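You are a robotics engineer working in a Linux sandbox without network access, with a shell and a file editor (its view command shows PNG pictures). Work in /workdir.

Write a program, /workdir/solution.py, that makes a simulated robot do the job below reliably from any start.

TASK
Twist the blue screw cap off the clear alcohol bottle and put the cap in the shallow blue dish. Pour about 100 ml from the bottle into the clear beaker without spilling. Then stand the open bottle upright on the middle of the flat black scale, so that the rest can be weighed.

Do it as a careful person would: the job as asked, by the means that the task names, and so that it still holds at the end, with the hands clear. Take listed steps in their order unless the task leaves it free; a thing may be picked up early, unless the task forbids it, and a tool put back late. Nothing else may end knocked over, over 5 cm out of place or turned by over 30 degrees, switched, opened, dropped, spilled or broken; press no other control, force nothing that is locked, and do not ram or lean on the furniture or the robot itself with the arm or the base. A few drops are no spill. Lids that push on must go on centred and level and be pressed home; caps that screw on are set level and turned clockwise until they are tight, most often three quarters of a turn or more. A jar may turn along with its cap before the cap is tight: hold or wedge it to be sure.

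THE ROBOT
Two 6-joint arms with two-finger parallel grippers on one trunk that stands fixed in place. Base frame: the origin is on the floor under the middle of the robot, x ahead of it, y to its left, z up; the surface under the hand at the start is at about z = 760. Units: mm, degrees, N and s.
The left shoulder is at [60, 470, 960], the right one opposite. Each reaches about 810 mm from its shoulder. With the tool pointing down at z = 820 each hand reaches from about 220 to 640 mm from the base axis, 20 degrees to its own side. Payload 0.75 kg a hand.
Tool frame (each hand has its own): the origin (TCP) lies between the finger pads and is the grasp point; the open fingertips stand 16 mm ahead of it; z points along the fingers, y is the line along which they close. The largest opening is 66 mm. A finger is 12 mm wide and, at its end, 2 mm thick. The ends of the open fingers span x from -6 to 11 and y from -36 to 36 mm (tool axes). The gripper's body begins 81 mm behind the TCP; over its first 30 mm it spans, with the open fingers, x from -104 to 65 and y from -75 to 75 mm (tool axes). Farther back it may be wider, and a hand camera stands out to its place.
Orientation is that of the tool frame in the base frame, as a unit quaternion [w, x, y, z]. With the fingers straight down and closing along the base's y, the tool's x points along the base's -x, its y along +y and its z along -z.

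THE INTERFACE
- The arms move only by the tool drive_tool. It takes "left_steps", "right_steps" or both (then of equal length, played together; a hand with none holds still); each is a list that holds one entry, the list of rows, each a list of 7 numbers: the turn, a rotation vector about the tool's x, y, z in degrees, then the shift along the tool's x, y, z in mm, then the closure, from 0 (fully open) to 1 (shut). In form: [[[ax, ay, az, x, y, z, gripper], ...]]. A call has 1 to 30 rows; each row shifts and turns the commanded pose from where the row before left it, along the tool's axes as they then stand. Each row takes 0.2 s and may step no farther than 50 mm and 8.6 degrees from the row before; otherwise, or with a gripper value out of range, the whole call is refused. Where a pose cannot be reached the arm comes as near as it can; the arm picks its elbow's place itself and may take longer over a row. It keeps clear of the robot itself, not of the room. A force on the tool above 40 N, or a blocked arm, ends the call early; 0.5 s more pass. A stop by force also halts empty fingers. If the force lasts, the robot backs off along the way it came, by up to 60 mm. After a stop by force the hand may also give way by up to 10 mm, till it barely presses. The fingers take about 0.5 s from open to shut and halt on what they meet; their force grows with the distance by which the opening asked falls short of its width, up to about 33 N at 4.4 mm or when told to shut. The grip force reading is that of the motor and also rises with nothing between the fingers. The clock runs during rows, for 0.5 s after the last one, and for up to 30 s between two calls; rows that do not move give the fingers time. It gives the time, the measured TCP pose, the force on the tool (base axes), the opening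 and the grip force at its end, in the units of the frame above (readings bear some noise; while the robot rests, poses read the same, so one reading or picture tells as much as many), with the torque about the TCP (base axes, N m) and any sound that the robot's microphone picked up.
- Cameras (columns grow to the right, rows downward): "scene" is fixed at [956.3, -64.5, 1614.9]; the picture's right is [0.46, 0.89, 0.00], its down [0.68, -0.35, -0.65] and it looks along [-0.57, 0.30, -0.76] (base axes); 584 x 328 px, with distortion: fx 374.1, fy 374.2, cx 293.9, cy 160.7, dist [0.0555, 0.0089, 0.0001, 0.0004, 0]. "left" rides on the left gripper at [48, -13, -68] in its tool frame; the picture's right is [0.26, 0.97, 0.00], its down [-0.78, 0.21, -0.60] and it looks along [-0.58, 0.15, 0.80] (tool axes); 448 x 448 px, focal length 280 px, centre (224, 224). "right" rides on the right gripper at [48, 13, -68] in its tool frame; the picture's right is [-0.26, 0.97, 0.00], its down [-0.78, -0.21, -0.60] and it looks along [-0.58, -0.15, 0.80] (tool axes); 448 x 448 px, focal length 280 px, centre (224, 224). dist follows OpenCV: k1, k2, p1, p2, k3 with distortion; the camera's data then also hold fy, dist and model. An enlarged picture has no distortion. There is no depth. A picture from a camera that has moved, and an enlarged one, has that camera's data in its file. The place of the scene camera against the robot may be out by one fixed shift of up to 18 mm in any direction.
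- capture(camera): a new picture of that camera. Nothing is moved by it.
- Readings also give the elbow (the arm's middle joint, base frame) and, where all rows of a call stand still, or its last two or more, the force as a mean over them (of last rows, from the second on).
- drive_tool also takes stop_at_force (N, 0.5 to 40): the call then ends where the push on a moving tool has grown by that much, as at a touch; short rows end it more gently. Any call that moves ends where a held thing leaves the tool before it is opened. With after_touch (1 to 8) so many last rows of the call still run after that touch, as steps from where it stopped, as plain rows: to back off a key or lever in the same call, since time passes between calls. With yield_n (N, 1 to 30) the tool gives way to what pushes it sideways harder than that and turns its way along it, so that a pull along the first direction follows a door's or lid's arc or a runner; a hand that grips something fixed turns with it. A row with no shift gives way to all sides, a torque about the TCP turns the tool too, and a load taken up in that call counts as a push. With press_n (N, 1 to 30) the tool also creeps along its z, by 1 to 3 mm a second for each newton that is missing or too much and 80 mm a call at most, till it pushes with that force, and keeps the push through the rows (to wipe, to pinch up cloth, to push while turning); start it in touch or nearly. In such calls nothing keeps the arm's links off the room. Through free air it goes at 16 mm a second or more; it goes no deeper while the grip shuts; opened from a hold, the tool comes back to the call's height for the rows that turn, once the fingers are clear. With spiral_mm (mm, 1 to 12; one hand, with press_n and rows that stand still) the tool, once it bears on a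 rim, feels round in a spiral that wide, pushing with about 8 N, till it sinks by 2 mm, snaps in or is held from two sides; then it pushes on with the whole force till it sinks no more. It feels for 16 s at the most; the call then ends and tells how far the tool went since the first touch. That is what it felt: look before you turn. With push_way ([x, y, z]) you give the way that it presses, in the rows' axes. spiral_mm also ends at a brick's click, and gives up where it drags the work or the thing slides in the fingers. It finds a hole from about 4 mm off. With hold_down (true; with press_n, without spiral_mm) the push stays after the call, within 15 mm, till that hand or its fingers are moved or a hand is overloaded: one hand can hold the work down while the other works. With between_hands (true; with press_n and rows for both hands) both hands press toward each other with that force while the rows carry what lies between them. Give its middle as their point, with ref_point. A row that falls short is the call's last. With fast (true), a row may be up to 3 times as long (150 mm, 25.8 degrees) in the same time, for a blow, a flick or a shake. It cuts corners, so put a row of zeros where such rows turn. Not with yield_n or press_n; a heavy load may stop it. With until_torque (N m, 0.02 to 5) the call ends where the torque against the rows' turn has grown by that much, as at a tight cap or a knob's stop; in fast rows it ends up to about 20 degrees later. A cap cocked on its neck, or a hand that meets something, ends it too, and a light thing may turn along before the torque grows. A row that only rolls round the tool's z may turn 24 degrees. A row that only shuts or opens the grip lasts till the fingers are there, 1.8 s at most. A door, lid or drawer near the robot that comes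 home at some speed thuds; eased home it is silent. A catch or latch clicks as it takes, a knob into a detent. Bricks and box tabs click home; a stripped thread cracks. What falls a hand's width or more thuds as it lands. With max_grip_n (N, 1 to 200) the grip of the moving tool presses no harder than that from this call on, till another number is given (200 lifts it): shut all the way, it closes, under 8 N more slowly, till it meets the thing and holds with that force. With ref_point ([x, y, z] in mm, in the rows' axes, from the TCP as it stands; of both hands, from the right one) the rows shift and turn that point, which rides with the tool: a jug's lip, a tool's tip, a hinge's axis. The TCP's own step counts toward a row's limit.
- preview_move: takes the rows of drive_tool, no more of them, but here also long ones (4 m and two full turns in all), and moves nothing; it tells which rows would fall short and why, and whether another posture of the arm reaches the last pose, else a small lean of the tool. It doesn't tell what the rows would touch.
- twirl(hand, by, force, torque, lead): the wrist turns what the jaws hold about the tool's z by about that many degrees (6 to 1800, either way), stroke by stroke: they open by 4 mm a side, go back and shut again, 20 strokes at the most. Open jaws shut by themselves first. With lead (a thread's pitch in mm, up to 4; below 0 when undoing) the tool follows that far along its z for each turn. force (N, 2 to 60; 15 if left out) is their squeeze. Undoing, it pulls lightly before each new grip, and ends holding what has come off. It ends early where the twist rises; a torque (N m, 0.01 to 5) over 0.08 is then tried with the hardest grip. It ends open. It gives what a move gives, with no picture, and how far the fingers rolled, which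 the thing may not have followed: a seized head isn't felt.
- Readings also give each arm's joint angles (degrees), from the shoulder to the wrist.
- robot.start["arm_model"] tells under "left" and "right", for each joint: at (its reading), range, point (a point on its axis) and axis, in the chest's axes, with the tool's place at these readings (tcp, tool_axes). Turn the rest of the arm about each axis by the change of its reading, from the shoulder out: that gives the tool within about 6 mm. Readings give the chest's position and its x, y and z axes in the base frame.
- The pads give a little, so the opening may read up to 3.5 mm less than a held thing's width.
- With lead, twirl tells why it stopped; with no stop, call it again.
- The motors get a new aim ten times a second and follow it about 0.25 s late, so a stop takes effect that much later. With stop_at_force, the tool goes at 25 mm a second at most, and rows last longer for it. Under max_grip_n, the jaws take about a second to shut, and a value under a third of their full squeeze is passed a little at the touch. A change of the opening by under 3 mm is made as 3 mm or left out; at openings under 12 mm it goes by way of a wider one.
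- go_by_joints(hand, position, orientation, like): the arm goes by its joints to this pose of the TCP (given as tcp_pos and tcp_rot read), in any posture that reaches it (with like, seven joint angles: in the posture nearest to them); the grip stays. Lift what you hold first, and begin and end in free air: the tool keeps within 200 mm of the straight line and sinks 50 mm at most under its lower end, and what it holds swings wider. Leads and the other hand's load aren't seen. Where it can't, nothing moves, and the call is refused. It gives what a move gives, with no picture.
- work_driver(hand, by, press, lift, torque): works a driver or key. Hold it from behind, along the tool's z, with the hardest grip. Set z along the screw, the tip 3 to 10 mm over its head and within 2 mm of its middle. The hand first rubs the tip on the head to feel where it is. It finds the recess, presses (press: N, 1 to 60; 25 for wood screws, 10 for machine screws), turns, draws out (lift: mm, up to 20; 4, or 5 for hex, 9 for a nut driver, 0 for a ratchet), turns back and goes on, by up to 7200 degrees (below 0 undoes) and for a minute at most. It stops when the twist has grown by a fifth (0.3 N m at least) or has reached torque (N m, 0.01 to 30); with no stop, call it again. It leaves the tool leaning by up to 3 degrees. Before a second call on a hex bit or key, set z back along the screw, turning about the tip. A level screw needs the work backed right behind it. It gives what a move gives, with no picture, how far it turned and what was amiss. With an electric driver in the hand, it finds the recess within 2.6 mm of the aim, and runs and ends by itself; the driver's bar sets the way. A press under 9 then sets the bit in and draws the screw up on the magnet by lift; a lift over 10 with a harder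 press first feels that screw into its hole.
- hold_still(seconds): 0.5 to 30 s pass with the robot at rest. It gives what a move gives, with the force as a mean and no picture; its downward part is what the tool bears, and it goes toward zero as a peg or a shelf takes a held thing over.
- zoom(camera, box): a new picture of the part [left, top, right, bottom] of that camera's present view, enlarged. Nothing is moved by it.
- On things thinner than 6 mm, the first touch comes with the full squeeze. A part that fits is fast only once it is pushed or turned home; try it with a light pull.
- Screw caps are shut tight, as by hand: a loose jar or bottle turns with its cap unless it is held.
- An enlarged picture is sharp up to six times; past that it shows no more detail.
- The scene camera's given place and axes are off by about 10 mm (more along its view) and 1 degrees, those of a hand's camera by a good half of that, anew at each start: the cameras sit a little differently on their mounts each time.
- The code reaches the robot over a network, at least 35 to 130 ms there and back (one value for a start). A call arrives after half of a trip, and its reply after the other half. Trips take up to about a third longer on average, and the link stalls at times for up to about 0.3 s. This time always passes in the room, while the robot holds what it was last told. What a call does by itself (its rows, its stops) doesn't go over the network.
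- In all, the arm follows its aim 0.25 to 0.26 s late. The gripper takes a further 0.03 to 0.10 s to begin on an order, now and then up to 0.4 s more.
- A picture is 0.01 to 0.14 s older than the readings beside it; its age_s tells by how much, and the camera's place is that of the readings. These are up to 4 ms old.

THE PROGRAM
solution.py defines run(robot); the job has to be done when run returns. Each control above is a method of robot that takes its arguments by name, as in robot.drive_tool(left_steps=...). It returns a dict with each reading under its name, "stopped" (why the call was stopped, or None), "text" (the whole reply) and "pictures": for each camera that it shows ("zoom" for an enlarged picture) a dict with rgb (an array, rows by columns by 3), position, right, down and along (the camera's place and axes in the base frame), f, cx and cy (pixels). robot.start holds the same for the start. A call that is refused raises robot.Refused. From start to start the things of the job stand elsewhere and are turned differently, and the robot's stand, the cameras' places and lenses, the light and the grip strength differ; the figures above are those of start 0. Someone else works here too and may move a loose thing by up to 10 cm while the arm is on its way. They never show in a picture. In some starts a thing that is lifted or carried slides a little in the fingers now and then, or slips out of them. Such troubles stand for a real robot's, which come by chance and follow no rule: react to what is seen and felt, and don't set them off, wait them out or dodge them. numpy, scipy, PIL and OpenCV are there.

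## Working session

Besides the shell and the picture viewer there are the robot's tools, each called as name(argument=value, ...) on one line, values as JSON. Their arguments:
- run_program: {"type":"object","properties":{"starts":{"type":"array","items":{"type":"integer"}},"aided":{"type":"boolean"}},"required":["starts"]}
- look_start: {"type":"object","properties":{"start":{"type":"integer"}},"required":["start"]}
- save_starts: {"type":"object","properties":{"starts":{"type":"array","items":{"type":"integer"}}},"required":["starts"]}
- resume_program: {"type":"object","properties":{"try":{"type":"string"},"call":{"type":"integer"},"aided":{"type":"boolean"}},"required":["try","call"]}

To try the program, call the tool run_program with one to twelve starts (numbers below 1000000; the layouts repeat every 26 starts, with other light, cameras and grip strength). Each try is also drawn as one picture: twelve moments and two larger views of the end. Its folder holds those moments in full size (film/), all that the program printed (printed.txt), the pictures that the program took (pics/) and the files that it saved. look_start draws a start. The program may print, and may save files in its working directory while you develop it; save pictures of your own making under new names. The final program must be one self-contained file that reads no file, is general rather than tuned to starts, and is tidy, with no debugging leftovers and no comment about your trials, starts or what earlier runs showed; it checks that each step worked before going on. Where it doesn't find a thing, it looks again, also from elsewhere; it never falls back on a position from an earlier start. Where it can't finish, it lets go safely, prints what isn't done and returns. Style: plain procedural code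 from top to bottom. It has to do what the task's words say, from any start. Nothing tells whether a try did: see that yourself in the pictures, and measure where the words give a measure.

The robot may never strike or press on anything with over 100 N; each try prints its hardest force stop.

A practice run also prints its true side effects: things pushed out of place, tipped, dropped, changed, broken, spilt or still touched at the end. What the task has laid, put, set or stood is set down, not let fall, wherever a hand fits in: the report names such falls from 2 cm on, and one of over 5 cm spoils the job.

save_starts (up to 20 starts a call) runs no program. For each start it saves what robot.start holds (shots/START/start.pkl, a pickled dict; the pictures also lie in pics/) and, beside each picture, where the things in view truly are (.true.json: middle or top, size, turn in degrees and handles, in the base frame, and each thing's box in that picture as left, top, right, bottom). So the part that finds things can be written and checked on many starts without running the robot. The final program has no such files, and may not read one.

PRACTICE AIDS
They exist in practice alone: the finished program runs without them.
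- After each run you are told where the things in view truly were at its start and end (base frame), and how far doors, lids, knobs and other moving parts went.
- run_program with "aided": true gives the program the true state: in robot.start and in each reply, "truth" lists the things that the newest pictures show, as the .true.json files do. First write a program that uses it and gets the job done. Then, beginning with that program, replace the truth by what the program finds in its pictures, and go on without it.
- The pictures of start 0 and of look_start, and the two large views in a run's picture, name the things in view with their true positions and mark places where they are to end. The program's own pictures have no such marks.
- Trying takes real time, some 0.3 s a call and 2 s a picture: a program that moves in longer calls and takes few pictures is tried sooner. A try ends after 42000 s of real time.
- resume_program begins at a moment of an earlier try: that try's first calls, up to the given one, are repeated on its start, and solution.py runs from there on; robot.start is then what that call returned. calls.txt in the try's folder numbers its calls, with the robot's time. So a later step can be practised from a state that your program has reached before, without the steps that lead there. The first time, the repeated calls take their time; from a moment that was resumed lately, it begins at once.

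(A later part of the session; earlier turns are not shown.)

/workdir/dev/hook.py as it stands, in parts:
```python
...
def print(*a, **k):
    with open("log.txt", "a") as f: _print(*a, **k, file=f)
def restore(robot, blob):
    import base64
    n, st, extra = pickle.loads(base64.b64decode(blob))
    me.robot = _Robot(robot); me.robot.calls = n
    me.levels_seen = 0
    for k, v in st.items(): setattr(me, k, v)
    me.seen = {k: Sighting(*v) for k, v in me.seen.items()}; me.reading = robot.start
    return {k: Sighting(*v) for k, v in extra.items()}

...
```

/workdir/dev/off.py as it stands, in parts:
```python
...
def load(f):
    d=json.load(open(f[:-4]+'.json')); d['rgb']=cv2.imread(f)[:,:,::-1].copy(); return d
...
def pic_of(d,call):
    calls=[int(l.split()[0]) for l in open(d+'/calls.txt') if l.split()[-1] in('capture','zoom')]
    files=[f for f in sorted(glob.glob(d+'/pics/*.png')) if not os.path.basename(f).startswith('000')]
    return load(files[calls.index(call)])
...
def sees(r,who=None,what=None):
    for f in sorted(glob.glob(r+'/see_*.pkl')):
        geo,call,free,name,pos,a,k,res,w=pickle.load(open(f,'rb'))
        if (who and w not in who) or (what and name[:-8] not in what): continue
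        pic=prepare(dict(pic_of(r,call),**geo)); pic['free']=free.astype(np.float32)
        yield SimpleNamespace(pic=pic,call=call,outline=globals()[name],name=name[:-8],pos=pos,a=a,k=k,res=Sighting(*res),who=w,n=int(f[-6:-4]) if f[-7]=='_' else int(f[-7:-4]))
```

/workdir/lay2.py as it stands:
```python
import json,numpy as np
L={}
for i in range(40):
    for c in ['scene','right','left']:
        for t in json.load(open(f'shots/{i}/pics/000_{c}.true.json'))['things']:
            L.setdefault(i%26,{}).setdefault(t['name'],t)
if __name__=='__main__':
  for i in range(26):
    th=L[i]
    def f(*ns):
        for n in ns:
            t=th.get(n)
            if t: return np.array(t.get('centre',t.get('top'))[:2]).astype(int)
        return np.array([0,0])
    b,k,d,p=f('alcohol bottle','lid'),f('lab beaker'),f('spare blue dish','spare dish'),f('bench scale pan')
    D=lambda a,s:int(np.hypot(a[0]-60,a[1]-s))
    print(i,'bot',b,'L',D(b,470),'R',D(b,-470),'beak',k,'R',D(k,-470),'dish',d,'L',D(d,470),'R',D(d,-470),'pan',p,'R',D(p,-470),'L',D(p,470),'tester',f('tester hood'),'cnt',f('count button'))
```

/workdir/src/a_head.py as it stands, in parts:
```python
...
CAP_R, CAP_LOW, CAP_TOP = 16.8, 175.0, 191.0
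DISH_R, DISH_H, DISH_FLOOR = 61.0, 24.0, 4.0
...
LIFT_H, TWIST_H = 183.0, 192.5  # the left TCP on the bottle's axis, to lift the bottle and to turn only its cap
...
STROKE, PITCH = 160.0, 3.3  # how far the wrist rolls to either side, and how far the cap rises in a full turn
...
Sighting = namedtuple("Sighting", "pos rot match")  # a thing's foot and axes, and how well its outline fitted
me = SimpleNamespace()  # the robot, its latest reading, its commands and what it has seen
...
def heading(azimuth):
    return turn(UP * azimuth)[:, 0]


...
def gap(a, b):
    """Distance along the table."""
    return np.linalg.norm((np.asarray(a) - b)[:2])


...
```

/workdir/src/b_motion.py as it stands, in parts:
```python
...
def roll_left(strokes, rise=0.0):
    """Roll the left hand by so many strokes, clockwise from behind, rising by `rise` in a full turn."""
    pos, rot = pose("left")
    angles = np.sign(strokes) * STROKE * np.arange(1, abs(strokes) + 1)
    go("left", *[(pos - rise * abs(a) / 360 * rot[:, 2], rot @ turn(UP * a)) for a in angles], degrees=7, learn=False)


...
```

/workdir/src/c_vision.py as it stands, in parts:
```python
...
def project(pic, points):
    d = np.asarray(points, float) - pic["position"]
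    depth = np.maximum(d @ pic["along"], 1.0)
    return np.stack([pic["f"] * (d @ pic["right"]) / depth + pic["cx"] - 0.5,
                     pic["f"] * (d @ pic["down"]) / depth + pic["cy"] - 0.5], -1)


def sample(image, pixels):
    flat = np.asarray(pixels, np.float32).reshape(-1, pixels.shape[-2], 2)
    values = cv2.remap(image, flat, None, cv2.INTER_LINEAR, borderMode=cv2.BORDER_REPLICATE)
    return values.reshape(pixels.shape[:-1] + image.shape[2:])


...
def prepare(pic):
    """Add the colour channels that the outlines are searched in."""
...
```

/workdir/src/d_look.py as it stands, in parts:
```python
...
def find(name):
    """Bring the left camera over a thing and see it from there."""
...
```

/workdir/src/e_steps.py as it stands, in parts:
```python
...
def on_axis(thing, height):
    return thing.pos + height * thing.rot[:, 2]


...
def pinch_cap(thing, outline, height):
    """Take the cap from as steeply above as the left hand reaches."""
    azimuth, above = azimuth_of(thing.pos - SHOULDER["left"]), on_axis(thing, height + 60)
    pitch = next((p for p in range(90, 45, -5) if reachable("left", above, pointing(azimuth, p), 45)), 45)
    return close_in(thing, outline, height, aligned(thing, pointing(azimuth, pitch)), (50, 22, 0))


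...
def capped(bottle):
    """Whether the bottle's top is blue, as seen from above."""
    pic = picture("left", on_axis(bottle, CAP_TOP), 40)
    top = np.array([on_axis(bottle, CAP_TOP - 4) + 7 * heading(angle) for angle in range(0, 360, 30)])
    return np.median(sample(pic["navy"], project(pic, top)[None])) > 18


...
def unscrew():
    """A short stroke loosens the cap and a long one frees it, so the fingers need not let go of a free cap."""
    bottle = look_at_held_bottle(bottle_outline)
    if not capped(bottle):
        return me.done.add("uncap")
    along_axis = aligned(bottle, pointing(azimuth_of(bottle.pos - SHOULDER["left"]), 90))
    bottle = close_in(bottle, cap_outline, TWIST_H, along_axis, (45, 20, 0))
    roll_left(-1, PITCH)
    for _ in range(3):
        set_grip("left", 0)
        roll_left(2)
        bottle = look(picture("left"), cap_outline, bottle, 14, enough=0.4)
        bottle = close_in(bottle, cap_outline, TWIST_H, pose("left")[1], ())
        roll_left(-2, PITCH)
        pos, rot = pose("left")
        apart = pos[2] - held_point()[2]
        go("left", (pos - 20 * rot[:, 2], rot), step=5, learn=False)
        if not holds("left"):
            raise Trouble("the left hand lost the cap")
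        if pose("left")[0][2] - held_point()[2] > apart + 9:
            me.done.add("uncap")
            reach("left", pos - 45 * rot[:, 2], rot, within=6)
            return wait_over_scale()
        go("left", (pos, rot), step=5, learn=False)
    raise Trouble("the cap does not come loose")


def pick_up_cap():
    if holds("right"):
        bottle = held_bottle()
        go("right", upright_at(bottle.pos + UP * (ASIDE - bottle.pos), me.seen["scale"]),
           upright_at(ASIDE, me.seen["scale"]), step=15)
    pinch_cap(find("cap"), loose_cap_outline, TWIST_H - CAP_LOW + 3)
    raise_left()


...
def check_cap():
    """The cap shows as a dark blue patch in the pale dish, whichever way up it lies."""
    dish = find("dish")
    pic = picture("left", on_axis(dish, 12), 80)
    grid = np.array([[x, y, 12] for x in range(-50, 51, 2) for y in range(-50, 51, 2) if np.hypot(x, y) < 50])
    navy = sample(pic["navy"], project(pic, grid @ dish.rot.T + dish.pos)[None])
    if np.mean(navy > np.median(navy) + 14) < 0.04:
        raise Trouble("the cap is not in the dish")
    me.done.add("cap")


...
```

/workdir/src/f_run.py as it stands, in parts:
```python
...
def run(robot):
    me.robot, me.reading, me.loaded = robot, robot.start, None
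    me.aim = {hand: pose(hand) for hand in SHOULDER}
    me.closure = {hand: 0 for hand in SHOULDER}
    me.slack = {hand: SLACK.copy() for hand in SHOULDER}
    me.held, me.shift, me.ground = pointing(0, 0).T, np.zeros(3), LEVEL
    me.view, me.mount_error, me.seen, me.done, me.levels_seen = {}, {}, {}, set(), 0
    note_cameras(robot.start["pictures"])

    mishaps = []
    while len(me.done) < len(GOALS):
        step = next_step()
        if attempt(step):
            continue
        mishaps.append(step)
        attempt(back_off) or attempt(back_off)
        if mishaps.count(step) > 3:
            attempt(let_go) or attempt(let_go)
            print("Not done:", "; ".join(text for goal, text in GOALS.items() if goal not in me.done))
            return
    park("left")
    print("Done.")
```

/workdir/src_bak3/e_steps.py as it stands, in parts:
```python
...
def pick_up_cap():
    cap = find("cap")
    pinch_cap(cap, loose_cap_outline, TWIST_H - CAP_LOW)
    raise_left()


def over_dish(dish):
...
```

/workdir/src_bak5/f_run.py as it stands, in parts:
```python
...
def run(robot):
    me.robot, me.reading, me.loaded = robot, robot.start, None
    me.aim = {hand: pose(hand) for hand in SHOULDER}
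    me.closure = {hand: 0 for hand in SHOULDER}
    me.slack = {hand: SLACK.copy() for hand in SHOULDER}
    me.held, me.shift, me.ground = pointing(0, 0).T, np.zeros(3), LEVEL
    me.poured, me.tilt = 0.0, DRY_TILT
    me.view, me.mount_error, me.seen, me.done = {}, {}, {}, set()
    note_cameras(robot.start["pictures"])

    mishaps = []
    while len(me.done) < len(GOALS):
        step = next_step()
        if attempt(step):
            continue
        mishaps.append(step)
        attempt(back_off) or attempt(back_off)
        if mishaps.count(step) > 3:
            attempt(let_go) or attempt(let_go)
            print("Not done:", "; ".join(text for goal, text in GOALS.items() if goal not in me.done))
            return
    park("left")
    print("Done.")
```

View /tmp/m.png

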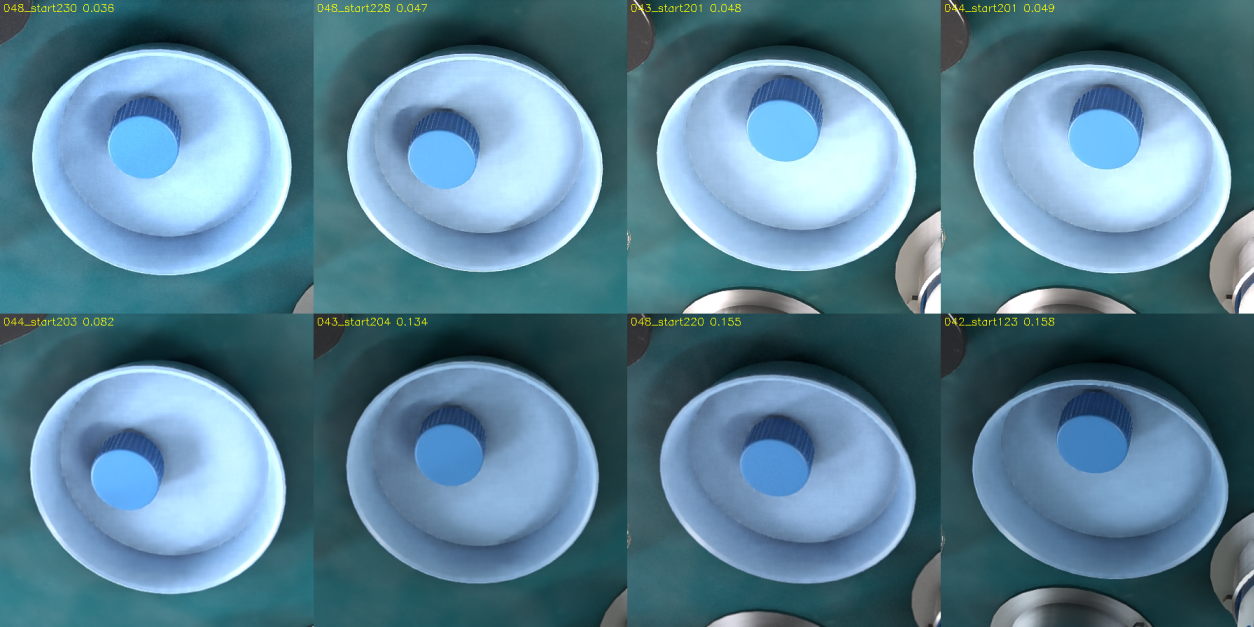

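View /tmp/m2.png

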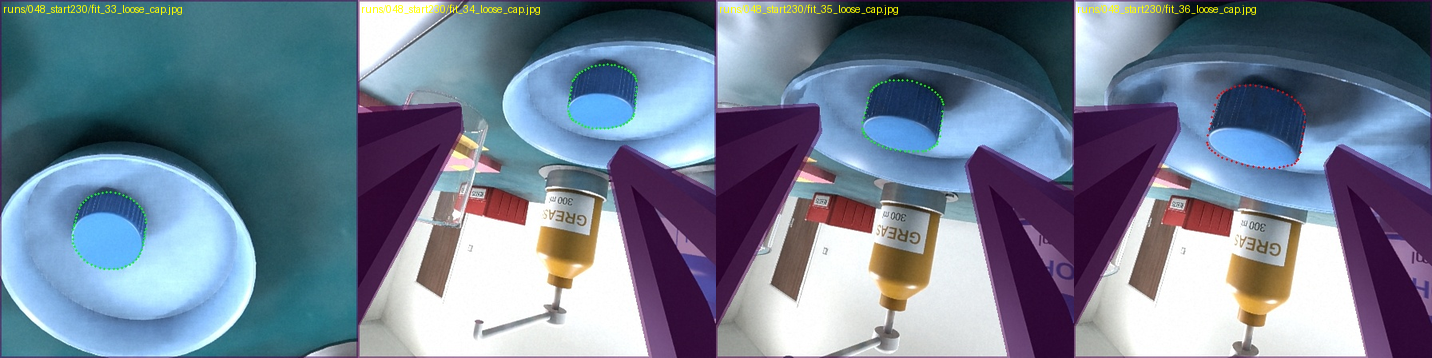

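```bash
cd /workdir; cat > dev/capchk2.py <<'E'
exec(open('/workdir/dev/off.py').read())
O=pickle.load(open('/tmp/capchk.pkl','rb'))
grid = np.array([[x, y, 12] for x in range(-50, 51, 2) for y in range(-50, 51, 2) if np.hypot(x, y) < 50])
def share(p,dish,k):
    red,_,blue=sample(p["rgb"].astype(np.float32), project(p, grid @ dish.rot.T + dish.pos)[None])[0].T+10
    return np.mean(red/blue < k*np.median(red/blue))
E_=[]
for o in O:
    s=next(sees(o[1],what=('dish',),who=('find',)),None)
    if s and s.res.match>.65 and s.call<40: E_.append((s.pic,s.res))
for k in (.85,.8,.75,.7):
    a=np.sort([share(o[3],Sighting(*o[4]),k) for o in O]); b=np.sort([share(*e,k) for e in E_]); print(k,a[:5].round(3)*100,a[-1].round(3),len(b),b[-5:].round(3)*100)
V=[]
for r in sorted(glob.glob('runs/04[1-8]_start*')):
    if not os.path.exists(r+'/log.txt'): continue
    S=[s for s in sees(r,what=('bottle',),who=('see_held_bottle',))]
    if not S: continue
    s=S[0]; corr=s.pic['position']-np.array(pic_of(r,s.call)['position']); p=pic_of(r,s.call+1); p['position']=np.array(p['position'])+corr; p=prepare(p)
    top = np.array([on_axis(s.res, CAP_TOP - 4) + 7 * heading(angle) for angle in range(0, 360, 30)])
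    V.append((float(np.median(sample(p["navy"], project(p, top)[None]))),r[5:],np.median(sample(p["rgb"], project(p, top)[None])[0],axis=0)))
V.sort(key=lambda v:v[0]); print(len(V),V[:6],V[-1])
E
python3 dev/capchk2.py
```

```text
0.85 [14.4 15.  15.2 15.2 15.2] 0.183 65 [ 3.3  4.7  5.   8.  12.7]
0.8 [14.3 14.3 14.5 14.7 14.7] 0.164 65 [1.7 2.2 3.2 3.2 5.6]
0.75 [13.8 14.  14.1 14.3 14.3] 0.161 65 [0.1 0.1 1.6 1.7 3.1]
0.7 [10.5 13.  13.4 13.5 13.5] 0.156 65 [0.  0.  0.  1.4 3. ]
66 [(23.305389404296875, '048_start225', array([ 89. , 145. , 188.5])), (23.626819610595703, '047_start225', array([ 81. , 136.5, 178.5])), (25.14086151123047, '041_start114', array([ 81.5, 134. , 179. ])), (26.918338775634766, '047_start222', array([ 88., 141., 190.])), (27.167566299438477, '047_start223', array([ 77. , 126.5, 172. ])), (27.195354461669922, '048_start221', array([ 88.5, 149. , 200. ]))] (39.713523864746094, '048_start232', array([ 75. , 139.5, 210. ]))
```

```bash
cd /workdir; python3 - <<'E'
p='src/e_steps.py'; s=open(p).read()
s=s.replace('''    navy = sample(pic["navy"], project(pic, grid @ dish.rot.T + dish.pos)[None])
    if np.mean(navy > np.median(navy) + 14) < 0.04:
''','''    red, _, blue = sample(pic["rgb"], project(pic, grid @ dish.rot.T + dish.pos)[None]).T + 10.0
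    if np.mean(red / blue < 0.75 * np.median(red / blue)) < 0.06:
''').replace("as a dark blue patch","as a deep blue patch")
s=s.replace('''    if not capped(bottle):
        return me.done.add("uncap")
''','''    if me.twisted and not capped(bottle):
        return me.done.add("uncap")
''').replace('''    roll_left(-1, PITCH)
''','''    me.twisted = True
    roll_left(-1, PITCH)
''').replace('''    pinch_cap(find("cap"), loose_cap_outline, TWIST_H - CAP_LOW + 3)
''','''    cap = find("cap")
    if gap(cap.pos, me.seen["dish"].pos) < DISH_R - CAP_R:
        return me.done.add("cap")
    pinch_cap(cap, loose_cap_outline, TWIST_H - CAP_LOW + 3)
''')
open(p,'w').write(s)
p='src/f_run.py'; s=open(p).read()
s=s.replace("    me.view, me.mount_error, me.seen, me.done, me.levels_seen = {}, {}, {}, set(), 0\n","    me.view, me.mount_error, me.seen, me.done = {}, {}, {}, set()\n    me.twisted, me.levels_seen = False, 0\n"); open(p,'w').write(s)
p='dev/hook.py'; s=open(p).read()
s=s.replace("    me.levels_seen = 0\n","    me.levels_seen, me.twisted = 0, False\n"); open(p,'w').write(s)
import glob,re,collections
A=collections.defaultdict(list)
for f in sorted(glob.glob('runs/04[3678]_start*/log.txt')):
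    step=''; cnt=collections.Counter()
    for l in open(f):
        if l.startswith('STEP'): step=l.split()[1]; cnt=collections.Counter()
        m=re.match(r'#\d+ see \d+ (\S+) (\S+) m=([\d.]+)',l)
        if m:
            k=(step,m[1],m[2]); cnt[k]+=1; A[k+(cnt[k],)].append((float(m[3]),f[5:8]+'/'+f[14:17]))
for k,v in A.items():
    v.sort(); print(*k,len(v),'|',' '.join(f"{a:.2f}({b})" for a,b in v[:3]),'med',v[len(v)//2][0])
E
```

```text
survey calibrate finger 1 38 | 0.98(048/230) 0.99(043/207) 1.00(043/200) med 1.0
survey calibrate finger 2 38 | 0.93(047/226) 0.96(043/208) 0.98(043/203) med 1.0
survey find bottle 1 38 | 0.51(043/200) 0.91(043/210) 0.91(047/223) med 0.93
survey find bottle 2 38 | 0.85(046/216) 0.88(043/205) 0.88(048/231) med 0.93
survey find bottle 3 21 | 0.86(048/229) 0.88(048/228) 0.89(047/223) med 0.91
survey find bottle 4 3 | 0.91(043/200) 0.94(046/218) 0.95(046/213) med 0.94
survey find dish 1 38 | 0.81(046/217) 0.82(046/213) 0.82(046/216) med 0.99
survey find dish 2 38 | 0.53(046/219) 0.56(047/224) 0.79(046/216) med 1.0
survey find dish 3 19 | 0.51(047/220) 0.56(047/224) 0.56(048/220) med 1.0
survey find dish 4 5 | 1.00(043/200) 1.00(047/220) 1.00(047/222) med 1.0
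survey find beaker 1 38 | 0.56(046/219) 0.58(048/220) 0.59(047/220) med 0.79
survey find beaker 2 38 | 0.51(046/218) 0.52(048/233) 0.53(046/216) med 0.78
survey find beaker 3 37 | 0.57(048/230) 0.64(048/229) 0.68(048/234) med 0.78
survey find scale 1 38 | 0.54(043/210) 0.63(048/220) 0.63(048/229) med 0.89
survey find scale 2 38 | 0.51(046/217) 0.52(048/230) 0.53(046/218) med 0.81
take_by_cap find bottle 1 38 | 0.85(046/216) 0.86(047/226) 0.87(043/204) med 0.91
take_by_cap close_in cap 1 38 | 0.90(046/213) 0.94(046/216) 0.99(043/200) med 1.0
take_by_cap close_in cap 2 38 | 0.87(043/208) 0.87(046/216) 0.90(046/213) med 0.99
take_by_cap close_in cap 3 38 | 0.86(046/216) 0.87(043/208) 0.87(047/221) med 0.97
hand_over grip_body bottle 1 41 | 0.34(047/220) 0.38(047/220) 0.38(048/220) med 0.63
hand_over grip_body bottle 2 38 | 0.48(043/211) 0.49(048/230) 0.55(046/212) med 0.62
hand_over grip_body bottle 3 38 | 0.38(048/230) 0.38(048/233) 0.47(043/209) med 0.65
hand_over grip_body bottle 4 38 | 0.28(048/233) 0.32(048/230) 0.41(043/205) med 0.56
unscrew see_held_bottle bottle 1 38 | 0.59(043/203) 0.60(048/229) 0.61(043/201) med 0.66
unscrew close_in cap 1 38 | 0.89(048/228) 0.89(048/233) 0.90(043/210) med 0.96
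unscrew close_in cap 2 38 | 0.77(047/223) 0.79(043/206) 0.79(048/234) med 0.9
unscrew close_in cap 3 38 | 0.64(047/223) 0.77(043/203) 0.77(046/215) med 0.84
unscrew unscrew cap 1 38 | 0.64(043/203) 0.79(046/218) 0.81(047/226) med 0.99
place_cap find dish 1 38 | 0.98(043/203) 0.99(046/212) 1.00(043/200) med 1.0
place_cap place_cap dish 1 38 | 0.98(048/229) 0.99(043/201) 0.99(047/227) med 1.0
place_cap place_cap dish 2 38 | 0.86(046/215) 0.95(046/214) 0.98(043/201) med 1.0
place_cap place_cap dish 3 38 | 0.53(046/215) 0.76(046/214) 0.81(048/229) med 0.95
place_cap find dish 2 38 | 0.99(043/205) 1.00(043/200) 1.00(043/201) med 1.0
pour find beaker 1 38 | 0.65(048/229) 0.71(048/231) 0.72(043/211) med 0.87
pour see_beaker beaker 1 38 | 0.66(047/226) 0.68(046/214) 0.69(047/220) med 0.81
pour see_held_bottle open 1 38 | 0.58(043/204) 0.58(047/226) 0.59(043/200) med 0.68
pour see_held_bottle open 2 38 | 0.52(046/215) 0.54(047/227) 0.56(043/203) med 0.61
pour see_held_bottle open 3 38 | 0.54(046/219) 0.56(043/200) 0.58(047/221) med 0.61
pour see_beaker beaker 2 38 | 0.64(043/208) 0.64(047/226) 0.65(047/220) med 0.81
stand_on_scale find scale 1 37 | 0.70(043/206) 0.72(046/212) 0.72(047/221) med 0.82
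stand_on_scale see_held_bottle open 1 37 | 0.50(043/203) 0.50(043/211) 0.51(043/201) med 0.58
stand_on_scale see_held_bottle open 2 37 | 0.52(043/211) 0.52(046/214) 0.53(043/201) med 0.58
stand_on_scale stand_on_scale scale 1 37 | 0.67(048/221) 0.69(048/225) 0.71(043/206) med 0.81
stand_on_scale see_held_bottle open 3 37 | 0.53(047/227) 0.54(043/203) 0.54(043/211) med 0.59
stand_on_scale find scale 2 37 | 0.72(043/202) 0.73(048/228) 0.74(043/205) med 0.81
stand_on_scale check_bottle open 1 37 | 0.84(047/225) 0.85(043/203) 0.85(046/212) med 0.9
survey find scale 3 29 | 0.51(043/206) 0.51(043/209) 0.51(046/218) med 0.83
survey find beaker 4 26 | 0.54(046/217) 0.58(048/229) 0.60(043/204) med 0.79
survey find beaker 5 14 | 0.56(047/221) 0.59(048/221) 0.62(043/211) med 0.8
survey find scale 4 9 | 0.59(046/218) 0.80(043/205) 0.81(047/221) med 0.82
survey find beaker 6 5 | 0.72(048/229) 0.76(043/211) 0.87(047/221) med 0.87
survey find bottle 5 1 | 0.91(046/213) med 0.91
survey find beaker 7 1 | 0.89(046/218) med 0.89
survey find scale 5 1 | 0.85(046/218) med 0.85
survey find scale 6 1 | 0.96(046/218) med 0.96
hand_over grip_body bottle 5 1 | 0.57(048/220) med 0.57
pour find beaker 2 1 | 0.73(048/229) med 0.73
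pick_up_cap find loose_cap 1 4 | 0.82(048/230) 0.85(048/230) 0.88(048/230) med 0.88
pick_up_cap find loose_cap 2 1 | 0.85(048/230) med 0.85
pick_up_cap close_in loose_cap 1 4 | 0.87(048/230) 0.88(048/230) 0.90(048/230) med 0.9
pick_up_cap close_in loose_cap 2 4 | 0.60(048/230) 0.72(048/230) 0.77(048/230) med 0.77
pick_up_cap close_in loose_cap 3 4 | 0.43(048/230) 0.48(048/230) 0.53(048/230) med 0.53
```

```bash
cd /workdir && ls && cat src/a_head.py src/b_motion.py
```

```text
blob.py
dev
lay.py
lay2.py
lg.sh
mk.sh
mk2.sh
mont.py
pics
pv.sh
runs
shots
sm.sh
solution.py
src
src_bak1
src_bak2
src_bak3
src_bak4
src_bak5
start0
"""Uncap the alcohol bottle, put the cap in the dish, pour 100 ml into the beaker, stand the bottle on the scale.

The left hand lifts the bottle by its cap and hands it to the right hand, which keeps it until it stands on the scale.
The left hand turns the cap off, lays it in the dish and from then on serves as the eye.
An arm's readings are off by centimetres, so every approach is steered by what a hand camera sees.
Units are mm and degrees. A "pose" is a pair of a position and a rotation matrix.
"""
from collections import namedtuple
from types import SimpleNamespace

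import cv2
import numpy as np
from scipy.optimize import least_squares
from scipy.spatial.transform import Rotation

UP = np.array([0.0, 0.0, 1.0])
LEVEL = np.eye(3)
TABLE = 760.0
CLEAR_H, LOOKOUT_H = 1040.0, 1110.0  # with its TCP and its camera this high, the left hand is above everything

# The robot
SHOULDER = {"left": np.array([60.0, 470.0, 960.0]), "right": np.array([60.0, -470.0, 960.0])}
MIRROR = {"left": -1, "right": 1}
UPPER_ARM, ELBOW_OFFSET, FOREARM, HAND, LONGEST = 300.0, 59.5, 300.0, 199.7, 598.0
JOINT_RANGE = np.array([[-175, -104, 2, -175, -105, -175], [175, 70, 178, 175, 126, 175]], float)
SLACK = np.array([[0.2, 2.2, 0.75, 0.3, 0.7, 0.3], [-0.2, 0.0, -0.1, -0.3, -0.15, -0.3]])  # lag when falling, rising
LOAD_LAG = np.array([0, 0.7, 0.35, 0, 0.2, 0])  # what the bottle's weight adds to it
OPENING = 66.0
PAST_FINGERS, PAST_CAP = [-0.31, 0.14, 0.94], [-0.15, 0.13, 0.98]  # clear lines of sight of the left camera, tool axes

# The things; heights are from each thing's foot
BODY_R, LABEL_LOW, BAND_LOW, BAND_HIGH = 34.0, 39.1, 99.7, 115.0
RING_R, RING_H, MOUTH_R, MOUTH_H = 16.7, 170.9, 14.0, 188.0
CAP_R, CAP_LOW, CAP_TOP = 16.8, 175.0, 191.0
DISH_R, DISH_H, DISH_FLOOR = 61.0, 24.0, 4.0
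BEAKER_R, BEAKER_H, BEAKER_FLOOR, RIM_R, SPOUT = 33.5, 94.0, 1.0, 34.2, 3.8
SCALE_LONG, SCALE_WIDE, SCALE_H, PAN_SHIFT = 220.0, 170.0, 18.0, 18.0
DISPLAY_NEAR, DISPLAY_FAR, DISPLAY_HALF = -98.0, -73.5, 30.0

# The way the job is done
LIFT_H, TWIST_H = 183.0, 192.5  # the left TCP on the bottle's axis, to lift the bottle and to turn only its cap
GRIP_H, GRIP_DEPTH = 110.0, 10.0  # the right hand holds the bottle at this height, this far behind its TCP
MEETING = np.array([305.0, 95.0, TABLE + 80])  # the bottle's foot while both hands work on it
ASIDE = np.array([380.0, -260.0, TABLE + 150])  # the bottle's foot while the left hand needs the room
STROKE, PITCH = 160.0, 3.3  # how far the wrist rolls to either side, and how far the cap rises in a full turn
POUR_WAY = -10.0  # the azimuth in which the bottle is tipped
DRY_TILT, MOST_TILT = 48.0, 95.0  # tilts at which nothing, and nearly all, runs out
WANTED_ML, ENOUGH_ML = 100.0, 92.5  # with less than enough, the beaker is topped up
ML_PER_DEGREE, HEAD_ML = 12.0, 25.0  # what a degree of tilt lifts above the lip, and what is kept above it
DRAIN_TIME, AFTER_RUN = 2.0, 0.55  # the seconds this head takes to drain, and its share that runs before a stop acts
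ML_PER_MM, LEVELS = 3.27, np.arange(-6, 42, 0.2)  # the beaker's graduation, and the heights at which it is read

Sighting = namedtuple("Sighting", "pos rot match")  # a thing's foot and axes, and how well its outline fitted
me = SimpleNamespace()  # the robot, its latest reading, its commands and what it has seen


class Trouble(Exception):
    """A step did not work."""


# ---------------------------------------------------------------- geometry

def unit(v):
    return np.asarray(v, float) / max(np.linalg.norm(v), 1e-9)


def turn(vector):
    return Rotation.from_rotvec(np.asarray(vector, float), degrees=True).as_matrix()


def turn_of(rot):
    return Rotation.from_matrix(rot).as_rotvec(degrees=True)


def heading(azimuth):
    return turn(UP * azimuth)[:, 0]


def azimuth_of(v):
    return np.degrees(np.arctan2(v[1], v[0]))


def gap(a, b):
    """Distance along the table."""
    return np.linalg.norm((np.asarray(a) - b)[:2])


def swing(a, b):
    """The shortest rotation that takes the direction a to b."""
    axis = np.cross(a, b)
    return turn(unit(axis) * np.degrees(np.arctan2(np.linalg.norm(axis), a @ b)))


def pointing(azimuth, pitch):
    """A tool that points `pitch` below level, with level jaws and its camera underneath."""
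    return turn(UP * azimuth) @ turn([0, 90 + pitch, 0])


# ---------------------------------------------------------------- moving the arms

def pose(hand):
    w, x, y, z = me.reading[hand + "_tcp_rot"]
    return np.array(me.reading[hand + "_tcp_pos"], float), Rotation.from_quat([x, y, z, w]).as_matrix()


def width(hand):
    return me.reading[hand + "_gripper_width"]


def holds(hand):
    """Whether the left hand has the cap, or the right hand the bottle, between its fingers."""
    return me.closure[hand] == 1 and (abs(width(hand) - 2 * CAP_R) < 6 if hand == "left" else width(hand) > 50)


def joints_for(hand, pos, rot, bent=None):
    """The six joint angles of a pose. At work the left wrist is bent down (1) and the right one up (-1)."""
    wrist = pos - HAND * rot[:, 2] - SHOULDER[hand]
    upper, crook = np.hypot(UPPER_ARM, ELBOW_OFFSET), np.arctan2(ELBOW_OFFSET, UPPER_ARM)
    bend = np.arccos(np.clip((wrist @ wrist - upper ** 2 - FOREARM ** 2) / (2 * upper * FOREARM), -1, 0.95))
    lift = np.arctan2(gap(wrist, 0), wrist[2]) - np.arctan2(FOREARM * np.sin(bend), upper + FOREARM * np.cos(bend))
    rest = (turn(UP * azimuth_of(wrist)) @ turn([0, np.degrees(lift + bend), 0])).T @ rot
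    mirror, bent = MIRROR[hand], bent or -MIRROR[hand]
    return np.degrees([mirror * np.arctan2(wrist[1], wrist[0]), lift - crook, bend + crook,
                       mirror * np.arctan2(bent * rest[1, 2], bent * rest[0, 2]),
                       bent * np.arccos(np.clip(rest[2, 2], -1, 1)),
                       mirror * np.arctan2(bent * rest[2, 1], -bent * rest[2, 0])])


def pose_for(hand, joints):
    about_z = UP * MIRROR[hand]
    upper = turn(about_z * joints[0]) @ turn([0, joints[1], 0])
    fore = upper @ turn([0, joints[2], 0])
    rot = fore @ turn(about_z * joints[3]) @ turn([0, joints[4], 0]) @ turn(about_z * joints[5])
    return SHOULDER[hand] + upper @ [ELBOW_OFFSET, 0, UPPER_ARM] + FOREARM * fore[:, 2] + HAND * rot[:, 2], rot


def reachable(hand, pos, rot, spare=0.0):
    joints = joints_for(hand, pos, rot)
    stretch = np.linalg.norm(pos - HAND * rot[:, 2] - SHOULDER[hand])
    return stretch < LONGEST - spare and np.all((joints > JOINT_RANGE[0] + 3) & (joints < JOINT_RANGE[1] - 3))


def between(start, end, step, degrees):
    """Evenly spaced poses after `start`, up to `end`."""
    rotation = turn_of(start[1].T @ end[1])
    count = int(np.ceil(max(np.linalg.norm(end[0] - start[0]) / step, np.linalg.norm(rotation) / degrees, 1e-3)))
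    shares = np.arange(1, count + 1) / count
    return [(start[0] + (end[0] - start[0]) * share, start[1] @ turn(rotation * share)) for share in shares]


def give_up_move(hand):
    me.aim = {each: pose(each) for each in SHOULDER}
    raise Trouble(f"the {hand} arm did not get through ({me.reading['stopped'] or 'out of reach'})")


def drive(hand, aims):
    """Command these poses, one a row."""
    rows = []
    for pos, rot in aims:
        last_pos, last_rot = me.aim[hand]
        rows.append(np.r_[turn_of(last_rot.T @ rot), last_rot.T @ (pos - last_pos), me.closure[hand]].tolist())
        me.aim[hand] = (pos, rot)
    for first in range(0, len(rows), 30):
        me.reading = me.robot.drive_tool(**{hand + "_steps": [rows[first:first + 30]]})
        if me.reading["stopped"] or "short" in me.reading["text"]:
            give_up_move(hand)


def go(hand, *path, step=25.0, degrees=5.0, learn=True, settle=True):
    """Pass through poses in straight lines.

    Each joint is commanded ahead by its slack, which is learnt on the way. To settle, the command
    returns to the middle of the slack, where the arm neither creeps nor sags under a new load.
    """
    waypoints, load = [pose(hand), *path], LOAD_LAG * (me.loaded == hand)
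    held, aim = joints_for(hand, *pose(hand)), joints_for(hand, *me.aim[hand])
    way, aims, (falling, rising) = np.zeros(6), [me.aim[hand]], me.slack[hand]
    for start, end in zip(waypoints, waypoints[1:]):
        for target in between(start, end, step, degrees):
            wanted = joints_for(hand, *target)
            moves = np.abs(wanted - held) > 0.08
            way[moves], held[moves] = np.sign(wanted - held)[moves], wanted[moves]
            aim = np.where(moves, wanted - load - np.where(way > 0, rising, falling), aim)
            aims += between(aims[-1], pose_for(hand, aim), 45, 8)
    if settle:
        aims += 2 * aims[-1:] + between(aims[-1], pose_for(hand, held - load - (falling + rising) / 2), 45, 8)
    drive(hand, aims[1:])
    lag = joints_for(hand, *pose(hand)) - aim - load
    if settle and learn and np.abs(lag - SLACK.mean(0)).max() < 2.6:  # more is a touch or a flipped wrist, not slack
        rising[way > 0], falling[way < 0] = lag[way > 0], lag[way < 0]


def reach(hand, pos, rot, within=1.5, tries=3, step=25.0):
    for _ in range(tries):
        go(hand, (pos, rot), step=step)
        if np.linalg.norm(pose(hand)[0] - pos) < within and np.linalg.norm(turn_of(pose(hand)[1].T @ rot)) < 1:
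            return


def jump(hand, pos, rot, bent=None):
    """A long move through free air, by the joints."""
    x, y, z, w = Rotation.from_matrix(rot).as_quat().tolist()
    me.reading = me.robot.go_by_joints(hand=hand, position=pos.tolist(), orientation=[w, x, y, z],
                                       like=np.insert(joints_for(hand, pos, rot, bent), 2, 0).tolist())
    me.aim[hand] = (pos, rot)
    if me.reading["stopped"]:
        give_up_move(hand)


def set_grip(hand, closure):
    me.closure[hand] = closure
    drive(hand, [me.aim[hand]])


def roll_left(strokes, rise=0.0):
    """Roll the left hand by so many strokes, clockwise from behind, rising by `rise` in a full turn."""
    pos, rot = pose("left")
    angles = np.sign(strokes) * STROKE * np.arange(1, abs(strokes) + 1)
    go("left", *[(pos - rise * abs(a) / 360 * rot[:, 2], rot @ turn(UP * a)) for a in angles], degrees=7, learn=False)


def set_down(hand, pos, rot):
    """Lower what the hand holds, from this pose on, until it rests on something, and let go."""
    for depth in range(0, 45, 4):
        go(hand, (pos - UP * depth, rot), step=4, learn=False)
        if pose(hand)[0][2] > pos[2] - depth + 6:
            break
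    set_grip(hand, 0)
    if me.loaded == hand:
        me.loaded = None


def raise_left():
    """Draw the left hand back along its fingers, then up to where it is clear of everything."""
    pos, rot = pose("left")
    pos = pos - 55 * rot[:, 2] + UP * 8
    inward = heading(azimuth_of(SHOULDER["left"] - pos))
    go("left", (pos, rot), (pos + max(CLEAR_H - pos[2], 0) * (UP + 0.4 * inward), rot), learn=False)


def withdraw_right():
    """Slide the open right hand up to the bottle's shoulder, which its tips can pass, and take it away."""
    set_grip("right", 0)
    pos, rot = pose("right")
    if pos[2] < CLEAR_H:
        up = rot @ me.held[:, 2]
        go("right", (pos + 48 * up, rot), step=8, learn=False)
        go("right", (pos + 50 * up - 90 * rot[:, 2], rot), (pos + 130 * up - 130 * rot[:, 2], rot))
    park("right")


def park(hand, azimuth=0, pitch=28):
    jump(hand, SHOULDER[hand] + 340 * heading(azimuth) + UP * 170, pointing(azimuth, pitch), bent=1)
```

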